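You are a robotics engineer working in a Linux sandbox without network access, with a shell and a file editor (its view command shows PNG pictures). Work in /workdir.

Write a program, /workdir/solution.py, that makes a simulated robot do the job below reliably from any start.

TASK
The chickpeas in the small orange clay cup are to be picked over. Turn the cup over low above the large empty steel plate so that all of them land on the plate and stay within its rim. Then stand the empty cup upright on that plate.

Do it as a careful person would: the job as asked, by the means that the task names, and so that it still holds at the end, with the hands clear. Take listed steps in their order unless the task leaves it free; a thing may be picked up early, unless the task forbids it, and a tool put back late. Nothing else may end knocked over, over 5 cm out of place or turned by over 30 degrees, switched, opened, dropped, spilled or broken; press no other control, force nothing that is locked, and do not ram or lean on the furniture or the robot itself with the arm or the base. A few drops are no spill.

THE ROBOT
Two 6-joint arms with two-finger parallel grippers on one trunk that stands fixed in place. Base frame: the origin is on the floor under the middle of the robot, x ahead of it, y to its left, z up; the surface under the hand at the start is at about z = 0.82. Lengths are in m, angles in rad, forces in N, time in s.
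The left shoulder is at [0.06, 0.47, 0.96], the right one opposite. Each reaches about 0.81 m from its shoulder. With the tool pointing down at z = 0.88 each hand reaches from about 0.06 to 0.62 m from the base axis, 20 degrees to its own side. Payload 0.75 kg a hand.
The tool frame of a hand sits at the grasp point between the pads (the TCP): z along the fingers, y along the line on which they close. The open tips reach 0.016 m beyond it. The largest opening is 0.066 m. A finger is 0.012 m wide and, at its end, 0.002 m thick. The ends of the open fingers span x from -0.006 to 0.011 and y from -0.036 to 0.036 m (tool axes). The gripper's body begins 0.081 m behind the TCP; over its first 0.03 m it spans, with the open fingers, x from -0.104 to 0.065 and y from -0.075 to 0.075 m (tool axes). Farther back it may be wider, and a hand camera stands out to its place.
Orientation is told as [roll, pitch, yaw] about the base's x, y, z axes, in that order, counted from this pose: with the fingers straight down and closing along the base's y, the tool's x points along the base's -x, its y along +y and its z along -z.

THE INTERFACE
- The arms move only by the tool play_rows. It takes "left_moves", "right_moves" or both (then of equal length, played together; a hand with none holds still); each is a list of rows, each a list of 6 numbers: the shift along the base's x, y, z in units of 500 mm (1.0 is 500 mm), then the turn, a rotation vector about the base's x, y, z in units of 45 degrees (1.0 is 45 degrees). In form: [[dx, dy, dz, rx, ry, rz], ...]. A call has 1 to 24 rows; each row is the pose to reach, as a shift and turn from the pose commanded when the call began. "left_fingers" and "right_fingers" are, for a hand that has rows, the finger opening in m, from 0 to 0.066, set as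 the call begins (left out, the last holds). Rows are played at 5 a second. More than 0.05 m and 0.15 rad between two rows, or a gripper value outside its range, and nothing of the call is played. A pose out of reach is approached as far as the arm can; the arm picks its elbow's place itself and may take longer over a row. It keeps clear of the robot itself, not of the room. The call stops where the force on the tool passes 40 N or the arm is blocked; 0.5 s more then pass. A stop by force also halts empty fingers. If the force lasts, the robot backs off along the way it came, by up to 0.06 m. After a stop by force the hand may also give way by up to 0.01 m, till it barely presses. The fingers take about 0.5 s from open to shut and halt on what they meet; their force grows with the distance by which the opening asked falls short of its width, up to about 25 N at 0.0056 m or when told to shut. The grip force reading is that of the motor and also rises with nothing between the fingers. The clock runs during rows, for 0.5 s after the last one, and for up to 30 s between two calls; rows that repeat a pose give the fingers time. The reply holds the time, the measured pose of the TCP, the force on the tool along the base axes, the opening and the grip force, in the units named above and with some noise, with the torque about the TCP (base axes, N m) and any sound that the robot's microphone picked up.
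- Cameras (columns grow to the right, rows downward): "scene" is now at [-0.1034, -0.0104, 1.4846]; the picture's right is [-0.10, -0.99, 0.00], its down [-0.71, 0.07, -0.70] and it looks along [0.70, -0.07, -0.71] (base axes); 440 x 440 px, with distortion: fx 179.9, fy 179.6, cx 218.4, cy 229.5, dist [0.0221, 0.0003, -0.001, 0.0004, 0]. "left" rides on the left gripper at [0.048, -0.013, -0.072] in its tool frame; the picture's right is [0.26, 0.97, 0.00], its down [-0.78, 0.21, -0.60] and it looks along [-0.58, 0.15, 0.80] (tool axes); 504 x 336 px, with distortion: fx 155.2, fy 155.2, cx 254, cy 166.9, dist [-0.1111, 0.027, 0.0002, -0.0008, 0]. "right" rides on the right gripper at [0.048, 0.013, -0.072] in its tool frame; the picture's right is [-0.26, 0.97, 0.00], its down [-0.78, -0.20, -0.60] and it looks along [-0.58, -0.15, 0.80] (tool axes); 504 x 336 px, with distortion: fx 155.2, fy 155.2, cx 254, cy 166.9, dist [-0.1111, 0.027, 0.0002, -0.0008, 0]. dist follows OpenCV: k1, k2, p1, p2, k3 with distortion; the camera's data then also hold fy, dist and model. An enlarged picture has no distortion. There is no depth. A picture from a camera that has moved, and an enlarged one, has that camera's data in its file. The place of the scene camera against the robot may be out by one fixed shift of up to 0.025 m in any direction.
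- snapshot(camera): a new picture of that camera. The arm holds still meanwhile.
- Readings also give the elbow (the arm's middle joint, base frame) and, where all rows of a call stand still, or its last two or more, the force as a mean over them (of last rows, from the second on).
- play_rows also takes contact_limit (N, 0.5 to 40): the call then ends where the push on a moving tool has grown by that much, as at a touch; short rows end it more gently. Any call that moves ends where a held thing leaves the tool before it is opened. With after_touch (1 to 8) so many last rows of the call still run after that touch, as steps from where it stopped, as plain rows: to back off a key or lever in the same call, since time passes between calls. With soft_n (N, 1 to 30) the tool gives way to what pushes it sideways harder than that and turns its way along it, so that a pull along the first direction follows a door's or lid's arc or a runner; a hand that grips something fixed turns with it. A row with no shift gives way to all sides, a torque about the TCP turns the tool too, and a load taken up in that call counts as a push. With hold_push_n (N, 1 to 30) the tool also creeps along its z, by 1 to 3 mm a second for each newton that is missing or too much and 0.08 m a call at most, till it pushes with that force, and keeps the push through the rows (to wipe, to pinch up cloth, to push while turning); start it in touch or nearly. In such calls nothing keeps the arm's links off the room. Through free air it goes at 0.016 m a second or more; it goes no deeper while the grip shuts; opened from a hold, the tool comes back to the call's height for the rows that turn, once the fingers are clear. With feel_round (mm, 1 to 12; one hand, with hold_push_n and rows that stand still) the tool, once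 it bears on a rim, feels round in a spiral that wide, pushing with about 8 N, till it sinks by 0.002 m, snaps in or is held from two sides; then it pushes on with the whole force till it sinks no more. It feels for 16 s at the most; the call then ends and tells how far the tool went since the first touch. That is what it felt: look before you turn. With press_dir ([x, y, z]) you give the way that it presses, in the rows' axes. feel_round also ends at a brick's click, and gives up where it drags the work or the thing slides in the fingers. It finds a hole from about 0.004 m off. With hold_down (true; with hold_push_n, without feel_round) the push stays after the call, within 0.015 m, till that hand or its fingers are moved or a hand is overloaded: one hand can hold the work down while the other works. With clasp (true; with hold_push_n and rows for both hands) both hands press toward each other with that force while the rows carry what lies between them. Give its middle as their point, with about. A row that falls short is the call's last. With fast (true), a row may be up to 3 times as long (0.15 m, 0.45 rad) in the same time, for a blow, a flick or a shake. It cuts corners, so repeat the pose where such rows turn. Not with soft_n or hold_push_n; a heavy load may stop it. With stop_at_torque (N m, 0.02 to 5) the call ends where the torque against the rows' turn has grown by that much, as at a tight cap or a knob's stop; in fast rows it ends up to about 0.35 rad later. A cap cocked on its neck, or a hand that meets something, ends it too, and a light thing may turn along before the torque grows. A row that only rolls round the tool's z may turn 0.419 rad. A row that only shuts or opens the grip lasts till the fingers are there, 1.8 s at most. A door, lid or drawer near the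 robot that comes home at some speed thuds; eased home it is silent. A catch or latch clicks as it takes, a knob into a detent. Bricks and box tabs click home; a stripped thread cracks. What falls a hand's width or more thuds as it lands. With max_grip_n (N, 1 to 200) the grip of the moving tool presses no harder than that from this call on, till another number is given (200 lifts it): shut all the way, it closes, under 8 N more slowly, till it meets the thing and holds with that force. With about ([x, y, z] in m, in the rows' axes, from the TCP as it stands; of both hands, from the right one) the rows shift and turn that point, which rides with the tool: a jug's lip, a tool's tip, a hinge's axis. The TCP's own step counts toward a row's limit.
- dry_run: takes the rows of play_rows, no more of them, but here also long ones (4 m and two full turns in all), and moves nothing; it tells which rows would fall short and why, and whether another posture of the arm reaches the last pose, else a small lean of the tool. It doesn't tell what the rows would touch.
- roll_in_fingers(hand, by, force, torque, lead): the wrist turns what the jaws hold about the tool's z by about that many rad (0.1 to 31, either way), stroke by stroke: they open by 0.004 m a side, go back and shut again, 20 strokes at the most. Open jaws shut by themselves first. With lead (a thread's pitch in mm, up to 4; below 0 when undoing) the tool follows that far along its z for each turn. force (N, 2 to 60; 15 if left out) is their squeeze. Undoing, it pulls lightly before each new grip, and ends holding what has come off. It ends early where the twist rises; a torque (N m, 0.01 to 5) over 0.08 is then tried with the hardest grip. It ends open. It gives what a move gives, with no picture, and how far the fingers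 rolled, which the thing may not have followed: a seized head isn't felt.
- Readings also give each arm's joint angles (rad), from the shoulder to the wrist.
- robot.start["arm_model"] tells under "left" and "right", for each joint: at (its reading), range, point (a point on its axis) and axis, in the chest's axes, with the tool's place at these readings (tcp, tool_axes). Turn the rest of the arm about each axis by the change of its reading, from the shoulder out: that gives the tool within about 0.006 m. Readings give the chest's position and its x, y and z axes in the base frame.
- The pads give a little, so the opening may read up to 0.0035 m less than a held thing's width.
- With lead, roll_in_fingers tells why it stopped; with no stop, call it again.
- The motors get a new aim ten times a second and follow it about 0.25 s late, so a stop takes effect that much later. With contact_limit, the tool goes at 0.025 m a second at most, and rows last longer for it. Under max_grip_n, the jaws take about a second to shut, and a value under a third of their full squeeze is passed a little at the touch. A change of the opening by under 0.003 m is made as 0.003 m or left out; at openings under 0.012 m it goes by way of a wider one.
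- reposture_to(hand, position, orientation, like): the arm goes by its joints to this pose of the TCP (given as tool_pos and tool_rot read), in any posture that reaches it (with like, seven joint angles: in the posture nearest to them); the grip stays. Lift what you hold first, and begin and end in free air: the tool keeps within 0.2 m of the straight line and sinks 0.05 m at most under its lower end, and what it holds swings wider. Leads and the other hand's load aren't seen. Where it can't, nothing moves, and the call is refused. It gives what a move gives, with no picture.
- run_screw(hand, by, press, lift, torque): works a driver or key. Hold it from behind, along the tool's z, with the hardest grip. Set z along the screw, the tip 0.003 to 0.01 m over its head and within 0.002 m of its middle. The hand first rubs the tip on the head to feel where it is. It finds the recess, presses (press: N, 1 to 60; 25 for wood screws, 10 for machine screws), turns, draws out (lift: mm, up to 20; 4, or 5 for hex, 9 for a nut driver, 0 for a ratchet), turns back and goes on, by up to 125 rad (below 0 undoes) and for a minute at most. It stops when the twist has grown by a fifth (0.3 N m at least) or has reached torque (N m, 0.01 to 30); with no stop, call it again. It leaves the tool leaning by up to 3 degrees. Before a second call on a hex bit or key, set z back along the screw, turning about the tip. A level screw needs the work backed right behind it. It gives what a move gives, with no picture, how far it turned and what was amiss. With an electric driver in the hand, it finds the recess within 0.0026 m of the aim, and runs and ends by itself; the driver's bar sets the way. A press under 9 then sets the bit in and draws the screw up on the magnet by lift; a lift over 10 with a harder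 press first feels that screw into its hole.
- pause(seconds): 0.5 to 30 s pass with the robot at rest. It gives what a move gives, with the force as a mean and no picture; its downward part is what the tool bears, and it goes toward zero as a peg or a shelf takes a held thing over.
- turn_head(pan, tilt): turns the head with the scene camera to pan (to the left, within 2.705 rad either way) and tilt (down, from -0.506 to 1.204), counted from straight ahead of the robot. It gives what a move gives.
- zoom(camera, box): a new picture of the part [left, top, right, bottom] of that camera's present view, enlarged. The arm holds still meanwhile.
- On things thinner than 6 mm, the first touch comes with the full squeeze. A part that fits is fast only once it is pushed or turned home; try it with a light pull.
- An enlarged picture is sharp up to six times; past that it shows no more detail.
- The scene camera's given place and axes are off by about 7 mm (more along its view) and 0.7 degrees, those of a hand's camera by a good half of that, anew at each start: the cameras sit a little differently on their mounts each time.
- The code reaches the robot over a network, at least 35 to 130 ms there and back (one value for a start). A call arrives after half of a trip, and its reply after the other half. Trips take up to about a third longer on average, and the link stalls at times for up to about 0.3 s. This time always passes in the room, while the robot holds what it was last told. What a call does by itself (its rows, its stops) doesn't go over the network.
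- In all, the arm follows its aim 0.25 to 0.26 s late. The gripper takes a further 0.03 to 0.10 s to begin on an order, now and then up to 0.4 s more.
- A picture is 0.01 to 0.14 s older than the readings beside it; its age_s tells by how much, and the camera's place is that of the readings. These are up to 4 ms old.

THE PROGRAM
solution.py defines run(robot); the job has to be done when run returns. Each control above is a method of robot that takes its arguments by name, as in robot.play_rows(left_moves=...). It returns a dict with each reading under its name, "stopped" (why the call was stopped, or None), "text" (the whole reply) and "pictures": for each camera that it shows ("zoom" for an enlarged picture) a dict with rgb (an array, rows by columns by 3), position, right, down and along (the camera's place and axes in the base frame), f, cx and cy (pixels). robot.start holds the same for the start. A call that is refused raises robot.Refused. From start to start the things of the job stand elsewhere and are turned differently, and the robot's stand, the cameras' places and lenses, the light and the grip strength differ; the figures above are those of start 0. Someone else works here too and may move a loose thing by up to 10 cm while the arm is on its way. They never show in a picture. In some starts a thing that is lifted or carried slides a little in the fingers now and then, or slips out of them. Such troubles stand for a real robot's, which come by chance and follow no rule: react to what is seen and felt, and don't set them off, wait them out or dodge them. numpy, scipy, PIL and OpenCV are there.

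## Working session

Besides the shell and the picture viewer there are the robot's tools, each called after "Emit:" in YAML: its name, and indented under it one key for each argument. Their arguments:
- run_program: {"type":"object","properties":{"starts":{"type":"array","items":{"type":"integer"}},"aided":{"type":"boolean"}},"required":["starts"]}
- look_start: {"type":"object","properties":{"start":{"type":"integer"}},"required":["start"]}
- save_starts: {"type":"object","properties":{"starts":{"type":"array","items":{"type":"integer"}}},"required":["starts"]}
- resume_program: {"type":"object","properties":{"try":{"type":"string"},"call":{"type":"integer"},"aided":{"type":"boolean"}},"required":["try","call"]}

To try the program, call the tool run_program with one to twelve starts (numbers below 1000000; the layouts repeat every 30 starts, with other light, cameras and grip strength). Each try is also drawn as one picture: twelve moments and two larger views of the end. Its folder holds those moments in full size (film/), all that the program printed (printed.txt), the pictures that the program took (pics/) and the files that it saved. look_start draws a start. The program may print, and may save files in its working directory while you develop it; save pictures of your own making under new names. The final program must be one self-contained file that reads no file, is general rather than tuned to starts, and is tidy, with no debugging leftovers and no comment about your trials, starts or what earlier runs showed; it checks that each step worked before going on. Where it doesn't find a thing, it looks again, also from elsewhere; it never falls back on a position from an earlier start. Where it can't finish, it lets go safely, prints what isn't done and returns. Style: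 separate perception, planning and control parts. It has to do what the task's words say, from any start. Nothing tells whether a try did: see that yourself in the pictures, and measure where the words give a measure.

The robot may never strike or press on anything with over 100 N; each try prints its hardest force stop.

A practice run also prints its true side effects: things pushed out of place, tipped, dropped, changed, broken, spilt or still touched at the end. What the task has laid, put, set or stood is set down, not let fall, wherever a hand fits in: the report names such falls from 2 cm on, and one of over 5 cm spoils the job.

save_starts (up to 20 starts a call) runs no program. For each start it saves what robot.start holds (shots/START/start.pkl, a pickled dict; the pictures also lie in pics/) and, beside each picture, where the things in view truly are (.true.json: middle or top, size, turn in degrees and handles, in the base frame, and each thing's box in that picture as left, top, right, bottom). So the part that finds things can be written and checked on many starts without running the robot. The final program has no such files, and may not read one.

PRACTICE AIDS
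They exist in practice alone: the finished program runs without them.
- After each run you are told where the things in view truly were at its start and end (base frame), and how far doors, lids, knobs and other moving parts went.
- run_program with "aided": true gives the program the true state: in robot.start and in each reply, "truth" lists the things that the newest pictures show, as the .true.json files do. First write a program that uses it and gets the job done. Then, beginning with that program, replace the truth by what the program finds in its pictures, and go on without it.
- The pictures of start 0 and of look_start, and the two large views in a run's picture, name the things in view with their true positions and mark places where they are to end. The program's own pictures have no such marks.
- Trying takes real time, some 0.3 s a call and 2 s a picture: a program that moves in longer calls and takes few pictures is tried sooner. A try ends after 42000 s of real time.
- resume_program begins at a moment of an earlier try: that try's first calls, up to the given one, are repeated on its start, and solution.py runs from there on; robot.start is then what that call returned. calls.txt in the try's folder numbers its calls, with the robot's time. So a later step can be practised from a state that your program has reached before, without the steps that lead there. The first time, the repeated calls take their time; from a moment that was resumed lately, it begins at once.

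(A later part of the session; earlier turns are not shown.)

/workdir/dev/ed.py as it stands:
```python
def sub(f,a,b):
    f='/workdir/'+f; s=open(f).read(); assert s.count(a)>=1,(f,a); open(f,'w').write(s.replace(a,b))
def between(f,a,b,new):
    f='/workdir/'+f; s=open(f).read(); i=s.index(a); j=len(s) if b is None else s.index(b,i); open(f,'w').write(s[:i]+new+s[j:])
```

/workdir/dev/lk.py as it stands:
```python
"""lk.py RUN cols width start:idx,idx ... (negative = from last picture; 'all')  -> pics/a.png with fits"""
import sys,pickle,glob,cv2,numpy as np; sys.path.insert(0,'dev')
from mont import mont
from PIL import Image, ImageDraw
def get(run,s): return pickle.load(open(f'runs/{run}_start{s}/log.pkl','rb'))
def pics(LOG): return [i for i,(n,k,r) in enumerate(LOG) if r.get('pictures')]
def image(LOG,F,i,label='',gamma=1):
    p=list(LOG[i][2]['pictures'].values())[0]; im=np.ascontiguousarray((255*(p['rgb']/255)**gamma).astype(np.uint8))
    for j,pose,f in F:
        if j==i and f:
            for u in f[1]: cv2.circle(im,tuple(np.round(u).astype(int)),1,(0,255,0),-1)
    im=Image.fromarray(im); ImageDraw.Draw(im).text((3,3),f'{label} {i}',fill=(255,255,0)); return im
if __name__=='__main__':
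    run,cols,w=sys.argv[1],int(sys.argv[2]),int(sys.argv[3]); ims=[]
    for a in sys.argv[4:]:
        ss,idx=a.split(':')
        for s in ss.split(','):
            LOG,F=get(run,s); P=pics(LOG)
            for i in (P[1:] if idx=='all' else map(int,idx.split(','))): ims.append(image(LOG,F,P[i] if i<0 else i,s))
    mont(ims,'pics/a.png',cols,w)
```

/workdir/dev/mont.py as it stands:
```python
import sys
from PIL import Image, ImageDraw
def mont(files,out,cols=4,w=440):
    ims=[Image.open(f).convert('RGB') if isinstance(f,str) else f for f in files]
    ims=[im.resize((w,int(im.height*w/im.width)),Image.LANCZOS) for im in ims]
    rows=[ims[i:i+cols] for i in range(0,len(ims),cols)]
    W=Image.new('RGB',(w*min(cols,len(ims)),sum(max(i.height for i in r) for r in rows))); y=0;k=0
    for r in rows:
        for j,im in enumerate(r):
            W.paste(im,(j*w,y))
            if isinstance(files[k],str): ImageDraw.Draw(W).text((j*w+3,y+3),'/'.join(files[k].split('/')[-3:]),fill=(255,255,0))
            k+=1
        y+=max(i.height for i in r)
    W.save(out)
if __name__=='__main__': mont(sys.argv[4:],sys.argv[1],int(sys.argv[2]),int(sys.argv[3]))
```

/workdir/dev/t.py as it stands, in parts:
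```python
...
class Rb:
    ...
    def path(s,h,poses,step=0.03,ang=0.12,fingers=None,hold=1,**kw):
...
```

```bash
cd /workdir && cut -c1-190 runs/019_start30/trace.txt | sed 's/array//g'; grep -E "==|HELD|SETBACK|!!|plan" runs/019_start37/trace.txt | cut -c1-170 | sed 's/array//g'
```

```text
[0] == do t=0.0
[0] == free_hand t=0.0
[0] == survey t=0.0
[5]     fit ('0.90', ([407.1,  46.1, 852.5]), 'tilt 0.0') 0.6s
[6]     fit ('0.88', ([408.3,  45.7, 851.2]), 'tilt 0.0') 0.2s
[6]     fit ('0.92', ([ 561.2, -254.6,  824.1]), 'tilt 1.3') 0.6s
[7]     fit ('1.00', ([ 566.6, -256.3,  819.1]), 'tilt 1.6') 0.1s
[9] == attempt t=5.2
[9]  plan_start -1.0 ('0.98', ([441.7,  56.1, 891. ])) 0.3s
[9]  plan_start 1.0 None 0.0s
[9] == look_at_plate t=5.2
[10]   move t=11.6 right [ 341.  -54. 1036.] err(f,l,z) [-0.3  0.2  0.2] ang [ 0.1 -0.  -0.1] bend 1.32 str 0.866 gap 0.066 F [-10.2, -17.4, -7.7] lag2 [ 0.  -1.7]
[11]   mount [-0.8  4.6 -5. ]
[12]     fit ('0.79', ([408.3,  46.1, 846. ]), 'tilt 0.0') 0.3s
[13]     fit ('0.82', ([408.3,  45.7, 846. ]), 'tilt 0.0') 0.2s
[14]     fit ('0.74', ([404. ,  44.3, 847.4]), 'tilt 2.9') 0.2s
[14]   offsets [-0.   0.3  0.1 -2.5 -1.  -0.3] misfit 0.39
[14] == pick_up t=11.6
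[15]   move t=15.5 right [ 460. -310. 1008.] err(f,l,z) [ 2.3 -0.3  3.9] ang [-0.2 -0.1  0.3] bend 1.01 str 0.710 gap 0.066 F [13.9, 6.6, 4.0] lag2 [ 4.9 -1.7]
[16]   mount [-0.8  4.5 -5.2]
[17]     fit ('1.00', ([ 564. , -265.1,  819.6]), 'tilt 0.6') 0.1s
[17]   offsets [-0.   0.3  0.  -2.5 -0.9 -0.4] misfit 0.39
[17]  plan_grasp -1.0 [0.68, -0.7] 0.1s
[18]   move t=19.6 right [ 509. -218.  940.] err(f,l,z) [ 0.2  0.7 -0.3] ang [-0.   0.1 -0.1] bend 1.29 str 0.817 gap 0.066 F [-13.2, -15.3, -1.8] lag2 [4.9 2.2]
[19]   mount [-0.7  4.4 -4.8]
[20]     fit ('0.96', ([ 566.9, -258.5,  819.8]), 'tilt 1.5') 0.1s
[20]   offsets [-0.   0.4 -0.5 -1.5  0.  -2. ] misfit 0.67
[21]   move t=22.4 right [ 519. -227.  850.] err(f,l,z) [-0.8 -2.2 -6.7] ang [0.1 0.7 0.4] bend 1.13 str 0.799 gap 0.066 F [3.0, 4.3, 5.1] lag2 [8.1 5.5]
[22]     fit ('0.99', ([ 564.6, -260.1,  820. ]), 'tilt 1.4') 0.2s
[22]   offsets [-0.   0.5 -0.8 -1.5  0.1 -1.1] misfit 0.78
[23]   move t=24.6 right [ 547. -244.  854.] err(f,l,z) [-0.1  0.5  1. ] ang [-0.  -0.3  0. ] bend 1.10 str 0.811 gap 0.066 F [-14.6, -10.3, 3.9] lag2 [7.2 4.6]
[24]     fit ('1.00', ([ 566. , -259.7,  820.3]), 'tilt 2.4') 0.1s
[25]   move t=26.6 right [ 564. -259.  851.] err(f,l,z) [-0.1 -0.2  0.6] ang [-0.3  0.2  0.3] bend 1.07 str 0.818 gap 0.066 F [-15.3, -9.2, 4.2] lag2 [5.2 2.6]
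[26]     fit ('0.97', ([ 564.8, -259.6,  819.1]), 'tilt 3.6') 0.1s
[27]   move t=28.2 right [ 580. -273.  847.] err(f,l,z) [ 0.8 -0.1  0.9] ang [ 0.3 -0.1 -0.1] bend 1.04 str 0.825 gap 0.066 F [-14.7, -8.4, 5.6] lag2 [ 2.4 -0.3]
[28]     fit ('0.97', ([ 566.8, -259.2,  820.1]), 'tilt 1.4') 0.1s
[30]   HELD t=30.1 mid(f,l,up) [-2.4 -0.7 -0.3] pitch 41.2 side -0.1 gap 0.0526 sup [0.97, 0.68, 0.71, 0.51, None, 0.96] tilt 1 1.3s
[30] == hold_up t=30.1
[31]   move t=33.1 right [ 579. -272.  890.] err(f,l,z) [-2.1 -0.5 -1.2] ang [-0.   0.1  0.1] bend 1.09 str 0.832 gap 0.0526 F [-2.9, -1.8, -10.2] lag2 [ 0.5 -0.3]
[32]   HELD t=33.1 mid(f,l,up) [-2.3 -0.7 -0.2] pitch 40.7 side -0.1 gap 0.0526 sup [0.97, 0.97, 0.53, None, 0.53, 0.97] tilt 1 1.2s
[32]  plan_route -1.0 ('0.11', ([446.8,  52.9, 891. ]), None) 0.1s
[32] == pour t=33.1
[32] == bring_over_plate t=33.1
[33]     fit ('0.84', ([413.3,  42.8, 846. ]), 'tilt 0.0') 0.3s
[34]     fit ('0.86', ([413.3,  42.6, 846. ]), 'tilt 0.0') 0.2s
[34]  plan_pour -1.0 ('0.11', ([33.4, 10.3, 45. ]), '0.30') 0.1s
[34] == carry t=33.1
[35]   move t=37.3 right [ 547. -191.  892.] err(f,l,z) [ 0.4 -0.1  2.3] ang [-0.4  0.1 -0.3] bend 1.01 str 0.820 gap 0.0526 F [8.2, 8.0, -7.0] lag2 [1.6 0.8]
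[36]   HELD t=37.3 mid(f,l,up) [-2.4 -0.5 -0.3] pitch 41.1 side 0.3 gap 0.0526 sup [0.92, 0.92, 0.92, 0.58, 0.51, 0.92] tilt 1 1.4s
[37]   move t=40.5 right [ 515. -107.  893.] err(f,l,z) [1.1 3.1 1.5] ang [ 0.7 -0.3  0.3] bend 0.92 str 0.828 gap 0.0528 F [-12.8, -14.8, 1.2] lag2 [1.6 2.1]
[38]   HELD t=40.5 mid(f,l,up) [-2.5 -0.2 -0.2] pitch 41.0 side 0.3 gap 0.0528 sup [0.88, 0.88, 0.88, None, None, 0.89] tilt 0 1.1s
[39]   move t=43.6 right [482. -27. 890.] err(f,l,z) [ 1.4 -0.3 -2.1] ang [ 0.1  0.3 -0.6] bend 0.84 str 0.854 gap 0.0528 F [-11.9, -18.2, 1.6] lag2 [10.4 10.9]
[40]   HELD t=43.6 mid(f,l,up) [-2.2 -0.2  0.2] pitch 40.1 side 0.5 gap 0.0528 sup [0.89, 0.82, 0.89, 0.51, None, 0.89] tilt 1 1.3s
[41]   move t=46.8 right [444.  51. 892.] err(f,l,z) [-3.2 -0.9  1. ] ang [0.2 0.3 0.2] bend 0.74 str 0.883 gap 0.0528 F [-10.4, -21.6, 1.4] lag2 [-4.2 -3.7]
[42]   HELD t=46.8 mid(f,l,up) [-2.7 -0.3 -0. ] pitch 42.7 side -0.2 gap 0.0528 sup [0.93, 0.82, 0.93, 0.54, None, 0.93] tilt 2 1.3s
[42] == plate_has_moved t=46.8
[43]     fit ('0.53', ([413.2,  42.7, 846. ]), 'tilt 0.0') 0.3s
[44]     fit ('0.53', ([413.1,  42.5, 846. ]), 'tilt 0.0') 0.2s
[46]   move t=54.5 right [448.  55. 902.] err(f,l,z) [1.6 1.2 1.7] ang [-0.1 -0.1  0.3] bend 0.75 str 0.888 gap 0.0526 F [11.8, 25.4, -5.8] lag2 [ 1.7 -0.2]
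[47]   HELD t=54.5 mid(f,l,up) [-2.4 -0.3  0. ] pitch 42.5 side -0.4 gap 0.0526 sup [0.96, 0.96, 0.54, None, None, 0.96] tilt 65 1.4s
[47] == plate_has_moved t=54.5
[48]     fit ('0.62', ([413.3,  42.8, 846. ]), 'tilt 0.0') 0.3s
[49]     fit ('0.64', ([413.2,  42.5, 846. ]), 'tilt 0.0') 0.2s
[51]   move t=62.9 right [444.  53. 886.] err(f,l,z) [-3.   0.7 -1.5] ang [-0.   0.1  0.3] bend 0.72 str 0.873 gap 0.0526 F [8.0, 17.5, -5.5] lag2 [-3.9  6. ]
[52]   move t=65.8 right [448.  52. 974.] err(f,l,z) [ 0.4 -1.5  4.8] ang [ 0.8 -0.1 -0.6] bend 0.98 str 0.833 gap 0.0526 F [2.0, 2.7, 4.5] lag2 [-3.9  0.6]
[53]   HELD t=65.8 mid(f,l,up) [-2.8 -0.5 -0.2] pitch 42.2 side 0.2 gap 0.0526 sup [0.96, 0.96, 0.96, None, None, 0.68] tilt 136 1.1s
[53] == turn_back t=65.8
[56]   move t=78.6 right [447.  51. 890.] err(f,l,z) [-0.4 -0.3 -0.8] ang [ 0.3 -0.  -0.4] bend 0.78 str 0.894 gap 0.0526 F [-8.0, -14.0, 2.5] lag2 [-1.2  1.9]
[57]   HELD t=78.6 mid(f,l,up) [-2.5 -0.3  0.1] pitch 42.1 side -0.1 gap 0.0526 sup [0.96, 0.96, 0.58, 0.64, None, 0.96] tilt 0 1.5s
[57] == stand_on_plate t=78.6
[57]  plan_aside -1.0 ('0.00', ([ 413.2, -155. ,  846. ]), '0.0') 0.1s
[57] == carry t=78.6
[58]   move t=81.9 right [444. -19. 888.] err(f,l,z) [ 1.3 -2.  -1.7] ang [-0.3  0.1  0.4] bend 0.72 str 0.807 gap 0.0526 F [9.3, 20.6, -5.3] lag2 [-1.5  1.9]
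[59]   HELD t=81.9 mid(f,l,up) [-1.9 -0.4  0.3] pitch 39.6 side 0.2 gap 0.0526 sup [0.9, 0.9, 0.6, 0.61, None, 0.9] tilt 3 1.4s
[60]   move t=85.0 right [438. -87. 890.] err(f,l,z) [-0.1  0.2  0.4] ang [-0.2 -0.2 -0. ] bend 0.71 str 0.723 gap 0.0526 F [8.7, 17.4, -6.6] lag2 [-0.9  2.5]
[61]   HELD t=85.0 mid(f,l,up) [-2.4 -0.3 -0.1] pitch 40.7 side 0.2 gap 0.0526 sup [0.94, 0.93, 0.76, None, None, 0.94] tilt 0 1.3s
[62]   move t=88.0 right [ 434. -154.  891.] err(f,l,z) [1.7 0.6 0.1] ang [ 0.2  0.2 -0.2] bend 0.70 str 0.647 gap 0.0526 F [9.3, 14.9, -7.2] lag2 [2.  5.4]
[63]   HELD t=88.0 mid(f,l,up) [-2.6 -0.3 -0.3] pitch 41.2 side -0.2 gap 0.0526 sup [0.94, 0.93, 0.93, 0.51, None, 0.94] tilt 1 1.4s
[64]     fit ('0.84', ([413.4,  42.8, 846. ]), 'tilt 0.0') 0.3s
[65]     fit ('0.86', ([413.3,  42.6, 846. ]), 'tilt 0.0') 0.3s
[66]  plan_stand 1324 ('1.29', ([ 50., -30., -22.]), '0.20', 'room 22') 0.3s
[66] == carry t=88.0
[67]   move t=92.6 right [456. -71. 890.] err(f,l,z) [-2.5 -2.4 -0.9] ang [-0.4  0.  -0.2] bend 0.72 str 0.761 gap 0.0526 F [-8.9, -16.7, 0.5] lag2 [2.  0.3]
[68]   HELD t=92.6 mid(f,l,up) [-2.2 -0.3  0.2] pitch 39.3 side 0.3 gap 0.0526 sup [0.92, 0.71, None, 0.51, None, 0.86] tilt 2 1.5s
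[69]   move t=96.2 right [481.  18. 889.] err(f,l,z) [-0.8  1.2 -2. ] ang [ 0.1 -0.1  0.4] bend 0.75 str 0.879 gap 0.0526 F [-11.6, -21.4, 0.9] lag2 [3.  1.3]
[70]   HELD t=96.2 mid(f,l,up) [-2.6 -0.4  0.1] pitch 41.8 side -0.2 gap 0.0526 sup [0.93, 0.89, 0.82, None, None, 0.94] tilt 3 1.3s
[70] == plate_has_moved t=96.2
[71]     fit ('0.56', ([413.2,  42.9, 846. ]), 'tilt 0.0') 0.3s
[72]     fit ('0.58', ([413.1,  42.6, 846. ]), 'tilt 0.0') 0.2s
[72] == set_down t=96.2
[73]   move t=99.9 right [481.  18. 865.] err(f,l,z) [-0.7  1.3  0.9] ang [-0.4  0.3 -0.1] bend 0.76 str 0.887 gap 0.0521 F [-11.0, -17.1, 2.8] lag2 [6.7 4.9]
[74]   HELD t=99.9 mid(f,l,up) [-2.8 -0.5 -0.2] pitch 41.1 side -0.5 gap 0.0521 sup [0.89, 0.72, 0.6, 0.68, None, 0.89] tilt 1 1.6s
[75]   move t=103.6 right [484.  17. 853.] err(f,l,z) [1.7 0.5 8.8] ang [ 0.3 -0.8 -0.2] bend 0.73 str 0.881 gap 0.0521 F [1.1, 4.4, 10.2] lag2 [6.7 4.9]
[77]   HELD t=104.7 mid(f,l,up) [-3.3 -0.5 -0.2] pitch 40.2 side -0.5 gap 0.052 sup [0.88, 0.88, 0.67, None, None, 0.88] tilt 1 1.2s
[77] == release t=104.7
[79]   move t=109.4 right [443.   6. 866.] err(f,l,z) [ 0.6 -2.4  3.3] ang [ 0.3 -0.4 -0.6] bend 0.74 str 0.832 gap 0.066 F [10.7, 17.1, -7.5] lag2 [-1.2  4.9]
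[80]   move t=111.2 right [417.   2. 944.] err(f,l,z) [-0.6 -0.6  1.6] ang [ 0.1 -0.   0.4] bend 0.84 str 0.825 gap 0.066 F [4.0, 6.9, -8.0] lag2 [-8.9 -2.8]
[81]     fit ('0.99', ([466.3,  13. , 826.2]), 'tilt 2.2') 0.2s
[81] == look_inside t=111.2
[81]  plan_look_inside -1.0 0.06 0.0s
[84]   move t=120.5 right [484.  21. 947.] err(f,l,z) [-2.2  0.3  0.3] ang [-0.4 -0.3  0.2] bend 0.65 str 0.873 gap 0.066 F [-12.5, -20.1, -1.6] lag2 [-4.7 -4.2]
[85]     fit ('0.92', ([464.4,  13.7, 824.2]), 'tilt 0.5') 0.2s
[87]   move t=122.7 right [ 403.  -16. 1032.] err(f,l,z) [ 1.  -1.6  4.9] ang [ 0.6 -0.4 -0.4] bend 0.77 str 0.801 gap 0.066 F [9.9, 17.5, 0.0] lag2 [-11.   -4.2]
[87] == free_hand t=122.7
[87] == survey t=122.7
[91]     fit ('0.82', ([412.1,  43.1, 847.9]), 'tilt 0.0') 0.9s
[92]     fit ('0.82', ([413.4,  42.7, 845.9]), 'tilt 0.0') 0.3s
[92]     fit ('0.93', ([465.6,   9.4, 824.7]), 'tilt 0.7') 0.6s
[93]     fit ('0.96', ([470.1,   9.1, 819.4]), 'tilt 2.4') 0.2s
[95] end t=126.2
[0] == do t=0.0
[0] == free_hand t=0.0
[0] == survey t=0.0
[9] == attempt t=4.8
[9]  plan_start -1.0 ('1.81', ([ 380.9, -115.2,  891. ])) 0.4s
[9]  plan_start 1.0 None 0.0s
[9] == look_at_plate t=4.8
[14] == pick_up t=12.3
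[17]  plan_grasp -1.0 [0.02, 0.0] 0.1s
[30]   HELD t=30.8 mid(f,l,up) [-1.2  0.4 -0.4] pitch 41.1 side 0.6 gap 0.0555 sup [0.96, 0.94, 0.96, 0.51, None, 0.96] tilt 1 1.2s
[30] == hold_up t=30.8
[32]   HELD t=33.7 mid(f,l,up) [-1.1  0.3 -0.4] pitch 41.5 side 0.5 gap 0.0555 sup [0.96, 0.96, None, 0.53, None, 0.96] tilt 1 1.2s
[32]  plan_route -1.0 ('1.89', ([402.9, -93.4, 890.9]), 'RELAY 0.0') 0.7s
[32] == carry t=33.7
[34]   HELD t=37.7 mid(f,l,up) [-1.1  0.3 -0.3] pitch 41.6 side 0.5 gap 0.0555 sup [0.97, 0.97, 0.51, 0.53, None, 0.97] tilt 0 1.2s
[34] == set_down t=37.7
[36]   HELD t=40.5 mid(f,l,up) [ 0.4 -0.4 -0.9] pitch 42.0 side 1.8 gap 0.0547 sup [0.89, 0.89, 0.53, None, 0.53, 0.89] tilt 2 1.3s
[39]   HELD t=44.9 mid(f,l,up) [ 0.5 -0.5 -0.9] pitch 41.8 side 2.1 gap 0.0547 sup [0.9, 0.9, 0.64, None, 0.51, 0.9] tilt 2 1.3s
[39] == release t=44.9
[42] == free_hand t=51.8
[42] == survey t=51.8
[50] == attempt t=55.0
[50]  plan_start -1.0 ('1.77', ([465. ,  -2.9, 891. ])) 0.6s
[50]  plan_start 1.0 None 1.5s
[50] == look_at_plate t=55.0
[55] == pick_up t=64.1
[58]  plan_grasp -1.0 [0.05, 0.3] 0.1s
[71]   HELD t=82.8 mid(f,l,up) [-1.3  0.4 -0.2] pitch 41.0 side 1.1 gap 0.0521 sup [0.94, 0.94, 0.67, 0.54, None, 0.94] tilt 1 1.1s
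[71] == hold_up t=82.8
[73]   HELD t=85.6 mid(f,l,up) [-1.1  0.5 -0. ] pitch 41.4 side 0.8 gap 0.0517 sup [0.94, 0.94, 0.61, None, 0.58, 0.94] tilt 1 1.3s
[73]  plan_route -1.0 ('1.65', ([493.7,   0.2, 890.6]), 'RELAY 0.2') 0.6s
[73] == carry t=85.6
[75]   HELD t=89.3 mid(f,l,up) [  3.6  -0.5 -28.5] pitch 108.7 side 3.6 gap 0.0536 sup [None, 0.6, None, 1.0, 1.0, 0.58] tilt 67 1.3s
[75] SETBACK the cup has slid in the fingers
[75] == free_hand t=89.3
[75] == put_down t=89.3
[76]   HELD t=89.3 mid(f,l,up) [  3.8  -0.7 -28.1] pitch 111.3 side 4.1 gap 0.0536 sup [1.0, 1.0, 0.99, 0.99, None, 1.0] tilt 70 1.0s
[78]  plan_rest -1.0 ('1.37', ([386.3, -93.3, 821. ]), '-1.4') 1.6s
[78] == carry t=89.3
[80]   HELD t=96.1 mid(f,l,up) [  3.5  -0.4 -27.7] pitch 112.4 side 2.4 gap 0.0536 sup [1.0, 1.0, 0.99, 0.99, None, 1.0] tilt 56 0.8s
[82]   HELD t=98.9 mid(f,l,up) [  3.5   0.2 -27.1] pitch 113.5 side 0.2 gap 0.0532 sup [0.99, 0.97, 0.97, 0.96, None, 0.99] tilt 39 0.8s
[84]   HELD t=101.7 mid(f,l,up) [  3.8   0.5 -27.2] pitch 113.1 side -0.5 gap 0.0532 sup [0.99, 0.99, 1.0, 1.0, None, 1.0] tilt 20 1.1s
[86]   HELD t=104.8 mid(f,l,up) [  3.8   0.4 -27.8] pitch 112.1 side -1.0 gap 0.0532 sup [1.0, 1.0, 1.0, None, None, 1.0] tilt 2 1.1s
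[86] == set_down t=104.8
[88]   HELD t=107.4 mid(f,l,up) [  3.8   0.5 -27.8] pitch 112.0 side -1.0 gap 0.0536 sup [0.99, 0.97, 0.99, None, None, 0.96] tilt 1 1.1s
[91]   HELD t=111.6 mid(f,l,up) [  3.6   0.4 -27.7] pitch 113.0 side -0.4 gap 0.0532 sup [0.94, 0.94, 0.94, 0.94, None, 0.96] tilt 1 0.8s
[91] == release t=111.6
[94] == survey t=118.0
[102] == attempt t=121.2
[102]  plan_start -1.0 ('1.66', ([407.8, -93.7, 891. ])) 0.6s
[102]  plan_start 1.0 ('0.25', ([447. , 286.3, 891. ])) 0.4s
[102] == look_at_plate t=121.2
[107] == pick_up t=127.5
[110]  plan_grasp 1.0 [0.12, -0.5] 0.1s
[123]   HELD t=145.8 mid(f,l,up) [-1.6  0.4  0.2] pitch 40.1 side 0.9 gap 0.0528 sup [0.97, 0.97, 0.82, 0.65, None, 0.96] tilt 1 1.1s
[123] == hold_up t=145.8
[125]   HELD t=148.7 mid(f,l,up) [-1.5  0.5  0.2] pitch 40.3 side 0.8 gap 0.0524 sup [0.99, 0.97, 0.86, 0.56, None, 0.96] tilt 1 1.4s
[125]  plan_route 1.0 ('0.03', ([438. , 296.3, 891. ]), None) 0.3s
[125] == pour t=148.7
[125] == bring_over_plate t=148.7
[127]  plan_pour 1.0 ('0.03', ([34.8,  3.5, 45. ]), '0.10') 0.1s
[127] == carry t=148.7
[129]   HELD t=153.6 mid(f,l,up) [-1.5  0.4  0.2] pitch 40.4 side 0.5 gap 0.0524 sup [1.0, 1.0, 0.78, 0.62, 0.56, 0.99] tilt 1 1.2s
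[131]   HELD t=156.9 mid(f,l,up) [-1.7  0.3  0. ] pitch 41.1 side 0.3 gap 0.0524 sup [0.99, 0.99, 0.83, 0.65, None, 0.99] tilt 0 1.2s
[133]   HELD t=160.3 mid(f,l,up) [-1.7  1.3  0.5] pitch 41.4 side -1.0 gap 0.0513 sup [0.99, 0.99, 0.74, 0.67, 0.6, 0.99] tilt 1 1.2s
[135]   HELD t=163.7 mid(f,l,up) [-1.4  1.3  0.6] pitch 40.2 side -1.4 gap 0.0517 sup [0.9, 0.81, 0.78, 0.68, 0.54, 0.89] tilt 2 1.3s
[135] == plate_has_moved t=163.7
[141]   HELD t=172.1 mid(f,l,up) [-1.6  1.3  0.7] pitch 41.0 side -1.1 gap 0.0513 sup [0.96, 0.96, 0.94, 0.6, 0.53, 0.96] tilt 67 1.0s
[141] == plate_has_moved t=172.1
[147]   HELD t=183.0 mid(f,l,up) [-1.9  1.4  0.5] pitch 41.1 side -1.3 gap 0.0513 sup [1.0, 1.0, 0.69, 0.56, 0.54, 1.0] tilt 137 1.2s
[147] == turn_back t=183.0
[151]   HELD t=195.9 mid(f,l,up) [-1.3  0.7  2.6] pitch 41.9 side -0.9 gap 0.0509 sup [0.96, 0.71, 0.62, 0.65, 0.56, 0.93] tilt 2 1.3s
[151] == stand_on_plate t=195.9
[151]  plan_aside 1.0 ('1.38', ([402.8, 490.2, 846. ]), '0.6') 0.0s
[151] == carry t=195.9
[153]   HELD t=199.0 mid(f,l,up) [-1.4  0.9  2.5] pitch 42.2 side -0.6 gap 0.0509 sup [1.0, 1.0, 0.74, 0.56, 0.6, 1.0] tilt 1 1.3s
[155]   HELD t=202.0 mid(f,l,up) [-1.5  0.8  2.4] pitch 42.3 side -0.6 gap 0.0509 sup [1.0, 0.76, 0.75, 0.54, None, 1.0] tilt 1 1.2s
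[157]   HELD t=205.0 mid(f,l,up) [-1.5  0.9  2.4] pitch 42.4 side -0.6 gap 0.0509 sup [1.0, 1.0, 0.79, 0.56, 0.53, 1.0] tilt 0 1.2s
[160]  plan_stand 943 ('0.64', ([ 50.,  20., -22.]), '0.60', 'room 27') 0.0s
[160] == carry t=205.0
[162]   HELD t=209.2 mid(f,l,up) [-1.5  0.9  2.4] pitch 42.3 side -0.8 gap 0.0509 sup [1.0, 0.74, 0.78, 0.58, 0.57, 0.99] tilt 1 1.3s
[164]   HELD t=212.7 mid(f,l,up) [-1.4  0.8  2.5] pitch 42.8 side -0.7 gap 0.0509 sup [0.97, 0.76, 0.78, 0.58, None, 0.97] tilt 1 1.2s
[164] == plate_has_moved t=212.7
[166] == set_down t=212.7
[168]   HELD t=216.2 mid(f,l,up) [-1.6  0.6  3.4] pitch 43.3 side -0.5 gap 0.0505 sup [0.94, 0.94, 0.81, 0.58, None, 0.94] tilt 1 1.2s
[171]   HELD t=220.6 mid(f,l,up) [-1.3  0.9  3.5] pitch 46.2 side -1.0 gap 0.0502 sup [0.67, 0.72, 0.72, 0.61, None, 0.71] tilt 3 1.3s
[171] == release t=220.6
[175] == look_inside t=227.9
[175]  plan_look_inside 1.0 0.00 0.0s
[181] == free_hand t=239.5
[181] == survey t=239.5
```

View /workdir/runs/019_start37/film.png

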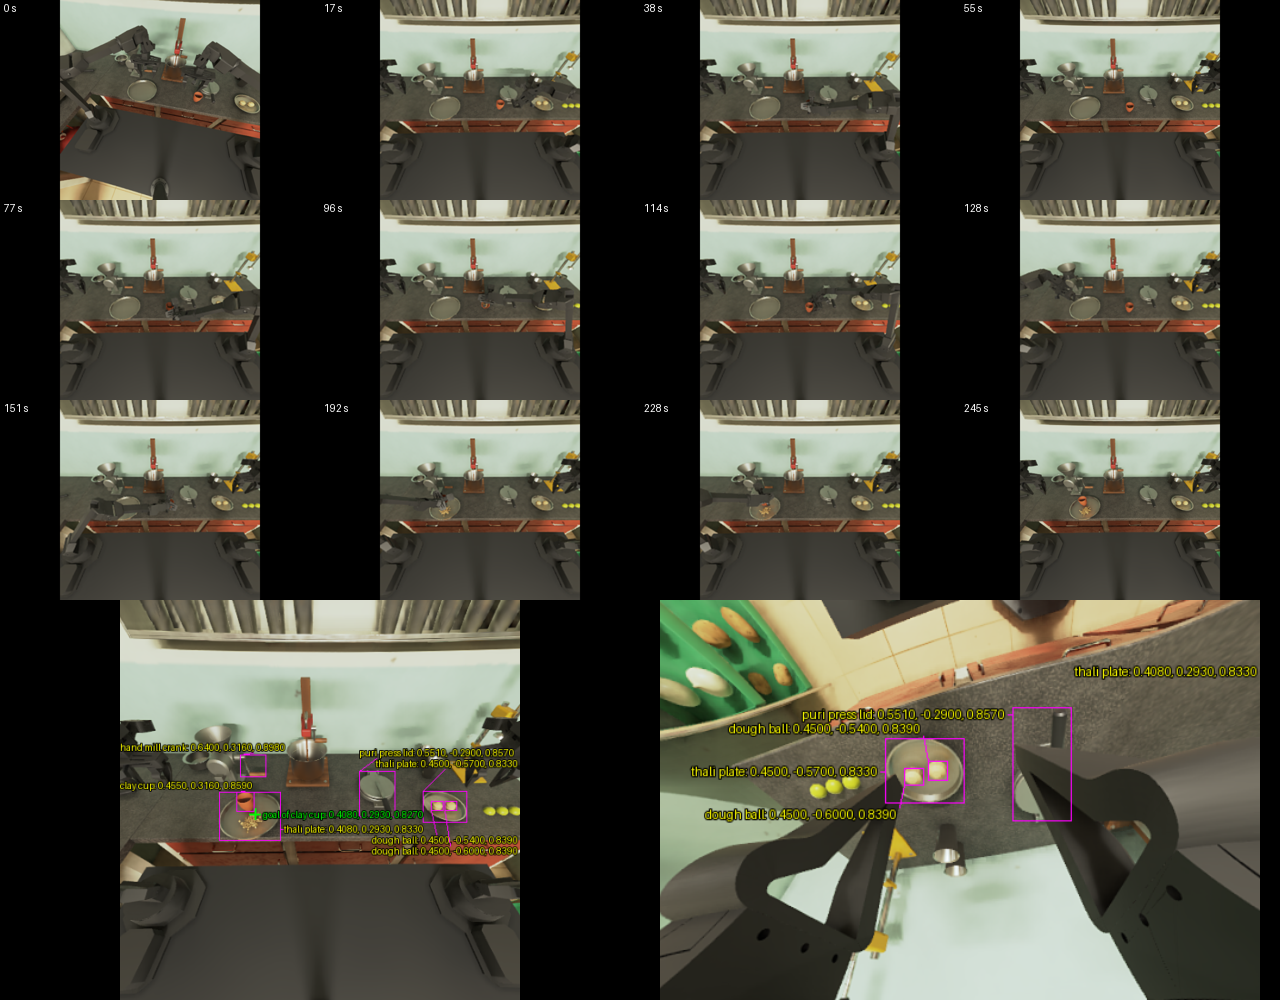

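```bash
cd /workdir && sed -n '/^\[42\] == survey/,/^\[50\] == look/p' runs/019_start37/trace.txt | cut -c1-150; sed -n '/^\[71\]   HELD/,/^\[94\] == survey/p' runs/019_start37/trace.txt | grep -E "move|!!" | cut -c1-170; python dev/lk.py 019 4 440 37:73,75,80,84,91,171,178,179 30:85,86 49:-9,-8
```

```text
[42] == survey t=51.8
[46]     fit ('0.93', array([404.9, 283.2, 848.7]), 'tilt 0.0') 0.8s
[47]     fit ('0.87', array([407.2, 283.9, 845.9]), 'tilt 0.0') 0.2s
[47]     fit ('0.97', array([381. , -95.1, 828.3]), 'tilt 2.9') 0.6s
[48]     fit ('1.00', array([388.4, -96.3, 820. ]), 'tilt 0.5') 0.1s
[50] == attempt t=55.0
[50]  plan_start -1.0 ('1.77', array([465. ,  -2.9, 891. ])) 0.6s
[50]  plan_start 1.0 None 1.5s
[50] == look_at_plate t=55.0
[72]   move t=85.6 right [404. -86. 892.] err(f,l,z) [0.9 1.1 1.3] ang [-0.1  0.   0.3] bend 0.59 str 0.658 gap 0.0517 F [-0.2, -0.5, -11.1] lag2 [ 3.3 -0.9]
[74]   move t=89.3 right [450. -45. 888.] err(f,l,z) [ 0.3 -1.7 -3.9] ang [-0.2  0.1 -0.1] bend 0.66 str 0.765 gap 0.0536 F [-9.8, -15.1, 1.3] lag2 [3.3 5. ]
[79]   move t=96.1 right [434. -62. 889.] err(f,l,z) [-1.2 -0.3 -0.9] ang [-0.3 -0.3  0.1] bend 0.82 str 0.791 gap 0.0536 F [-0.7, 0.5, -9.6] lag2 [2.6 5. ]
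[81]   move t=98.9 right [421. -78. 891.] err(f,l,z) [0.7 0.  0.8] ang [ 0.4  0.2 -0. ] bend 0.94 str 0.807 gap 0.0532 F [-0.5, 0.1, -10.4] lag2 [1.9 4.3]
[83]   move t=101.7 right [406. -93. 896.] err(f,l,z) [ 2.2 -0.4  2.8] ang [ 0.  -0.2 -0.1] bend 1.01 str 0.799 gap 0.0532 F [14.4, 15.2, -4.3] lag2 [3.4 5.8]
[85]   move t=104.8 right [ 388. -111.  894.] err(f,l,z) [ 1.2  0.7 -1.3] ang [ 0.2 -0.2  0. ] bend 0.99 str 0.755 gap 0.0532 F [15.8, 13.7, -3.9] lag2 [3.  5.4]
[87]   move t=107.4 right [ 387. -113.  868.] err(f,l,z) [-0.6  1.4  2. ] ang [-0.2  0.1 -0.1] bend 0.94 str 0.748 gap 0.0536 F [2.3, 0.8, 4.5] lag2 [ 3.  -0.7]
[89]   move t=110.6 right [ 389. -109.  852.] err(f,l,z) [ 3.  -1.   6.4] ang [ 0.5 -0.5  0.1] bend 0.89 str 0.744 gap 0.0532 F [-0.7, -1.4, 12.8] lag2 [ 3.  -0.7]
[93]   move t=116.2 right [ 400. -152.  863.] err(f,l,z) [ 1.  -4.4  1.9] ang [ 0.4 -0.9 -0.5] bend 0.89 str 0.712 gap 0.0661 F [14.1, 12.0, -6.5] lag2 [ 1.9 -0.7]
[94]   move t=118.0 right [ 401. -178.  944.] err(f,l,z) [-0.5 -2.   2.3] ang [ 0.2 -0.3  0.1] bend 1.12 str 0.734 gap 0.0661 F [-0.7, 0.9, -10.2] lag2 [ 1.6 -1. ]Traceback (most recent call last):
  File "/workdir/dev/lk.py", line 19, in <module>
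    for i in (P[1:] if idx=='all' else map(int,idx.split(','))): ims.append(image(LOG,F,P[i] if i<0 else i,s))
                                                                            ~~~~~^^^^^^^^^^^^^^^^^^^^^^^^^^^^
  File "/workdir/dev/lk.py", line 8, in image
    p=list(LOG[i][2]['pictures'].values())[0]; im=np.ascontiguousarray((255*(p['rgb']/255)**gamma).astype(np.uint8))
      ~~~~~~~~~~~~~~~~~~~~~~~~~~~~~~~~~~~~^^^
IndexError: list index out of range
```

View /workdir/pics/a.png

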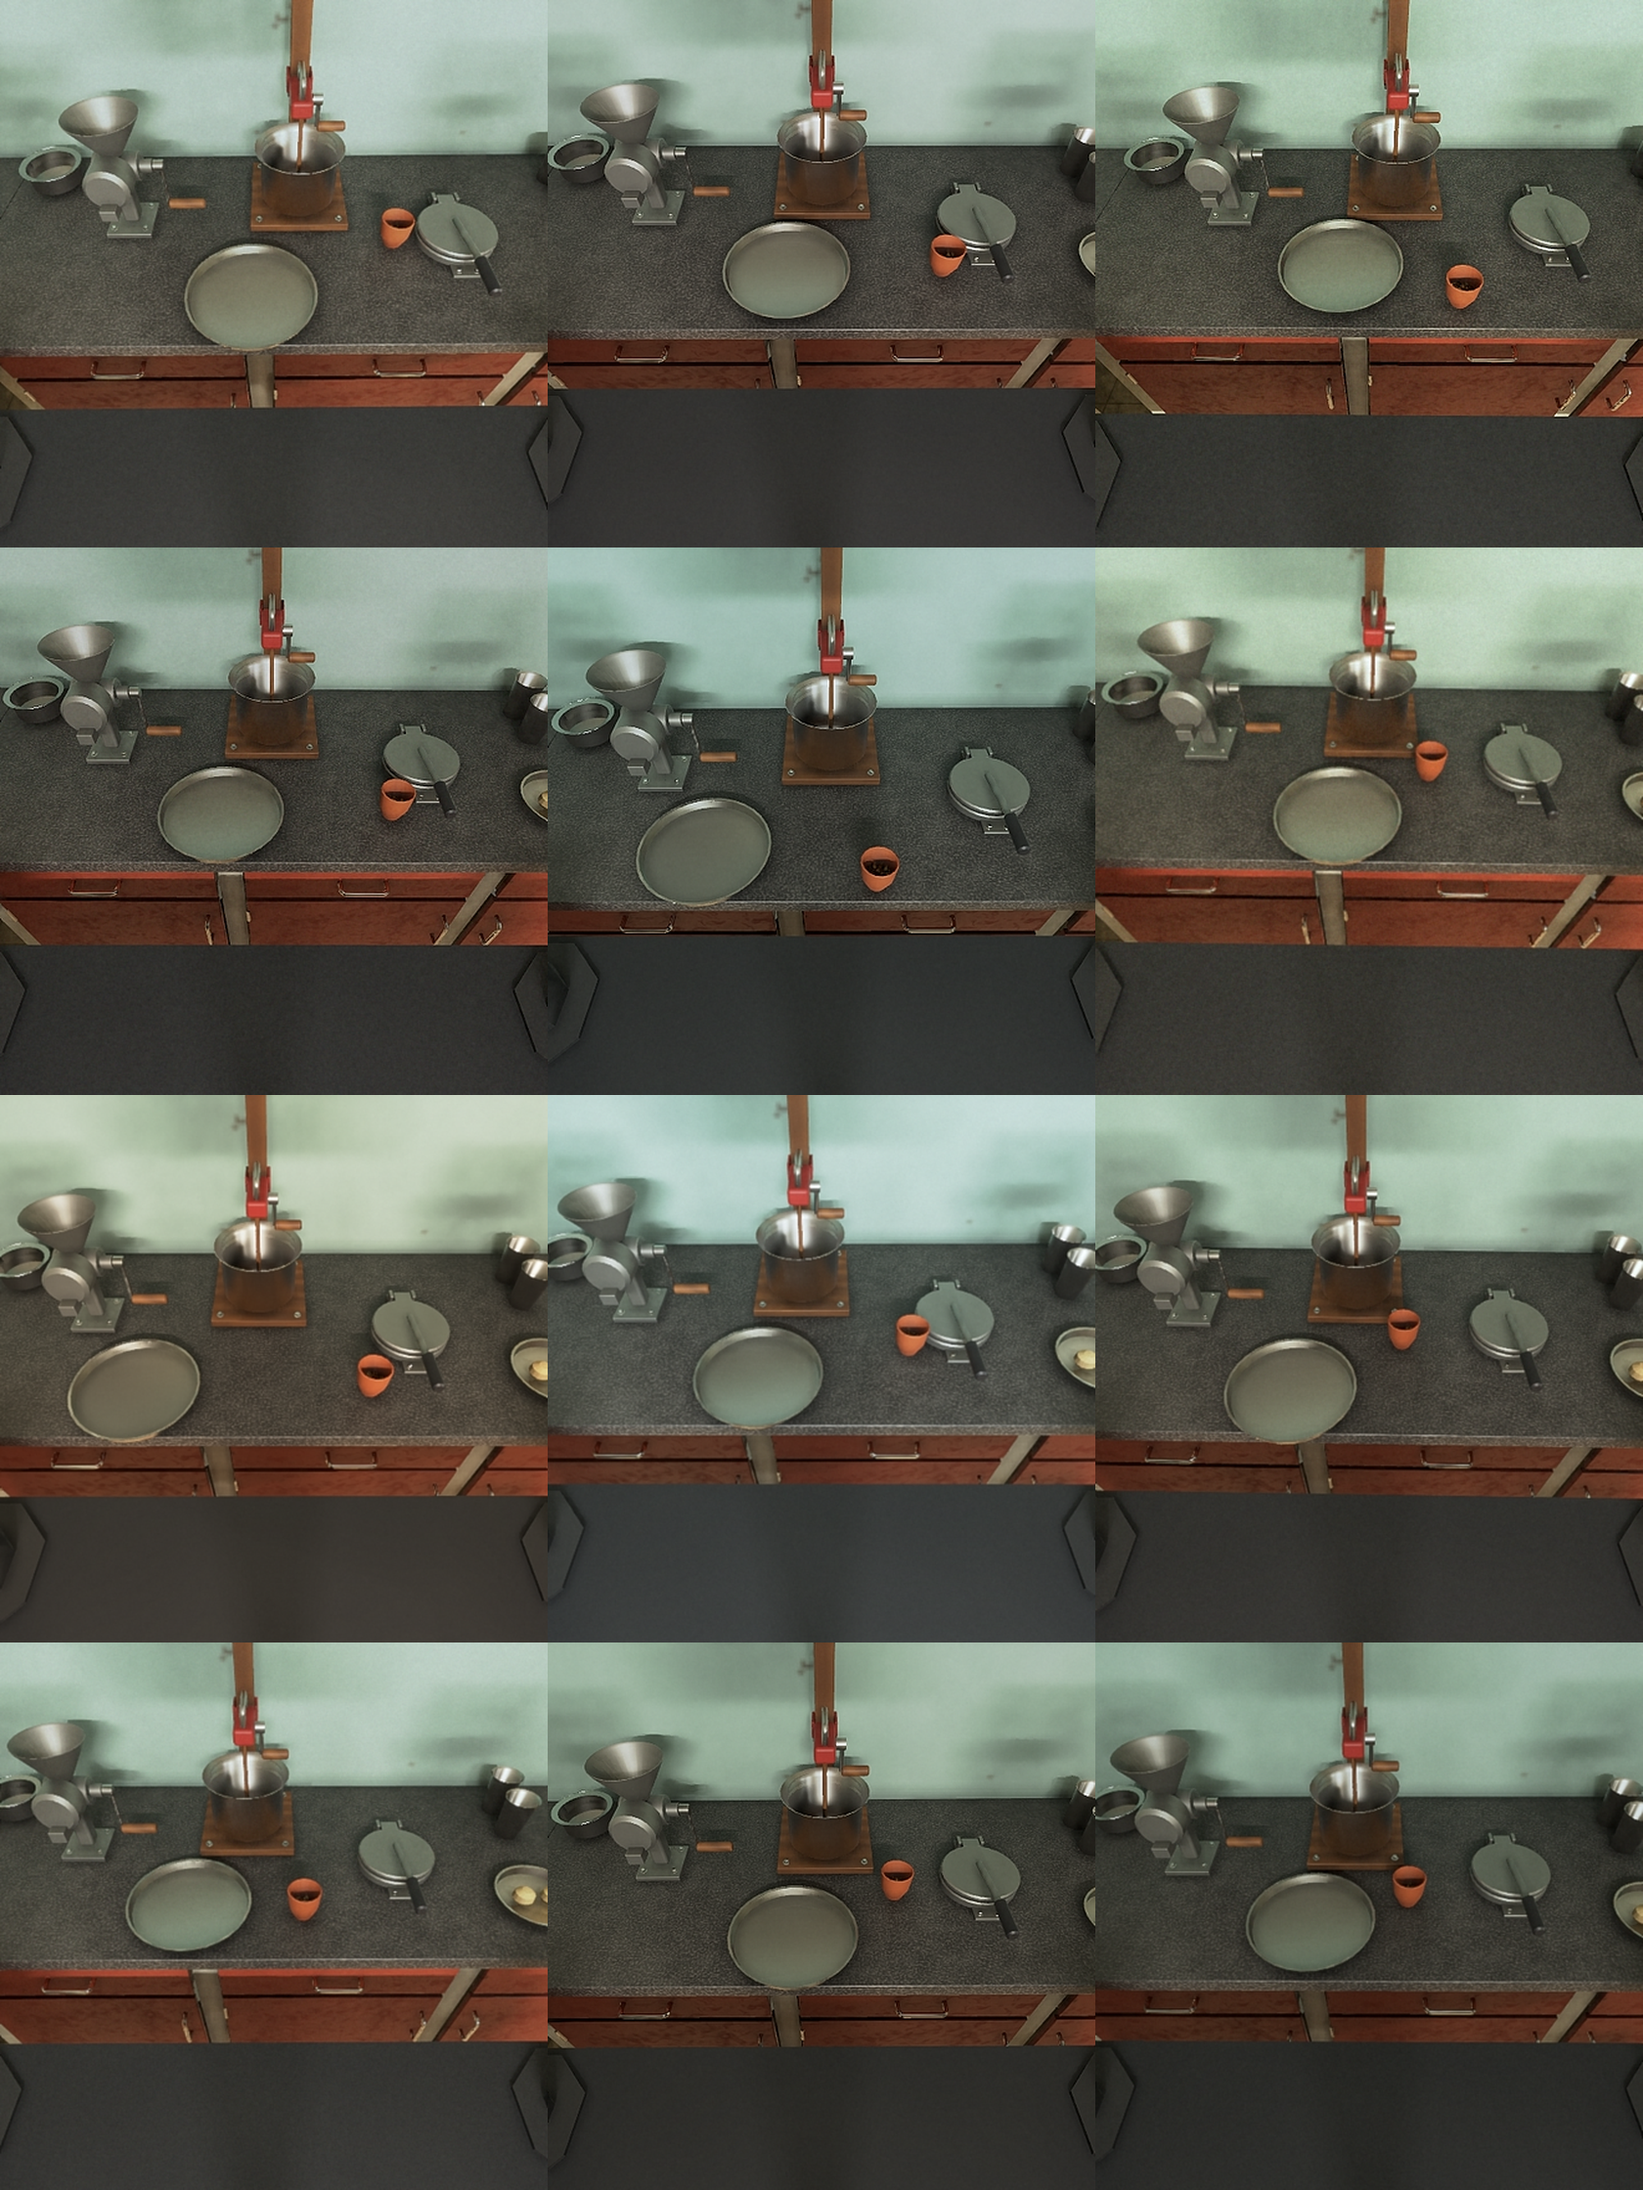

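```bash
cd /workdir && python - <<'E'
import sys; sys.path.insert(0,'dev')
from ed import *
sub('dev/lk.py',"P[i] if i<0 else i,s)","P[i] if i<0 else next(j for j in P if j>=i),s)")
sub('dev/lk.py',"if __name__=='__main__':\n","if __name__=='__main__':\n    import os; os.path.exists('pics/a.png') and os.remove('pics/a.png')\n")
E
python dev/lk.py 019 4 400 37:73,75,80,84,91,171,179,180 30:85,86 49:85,86
```

```text
(no output)
```

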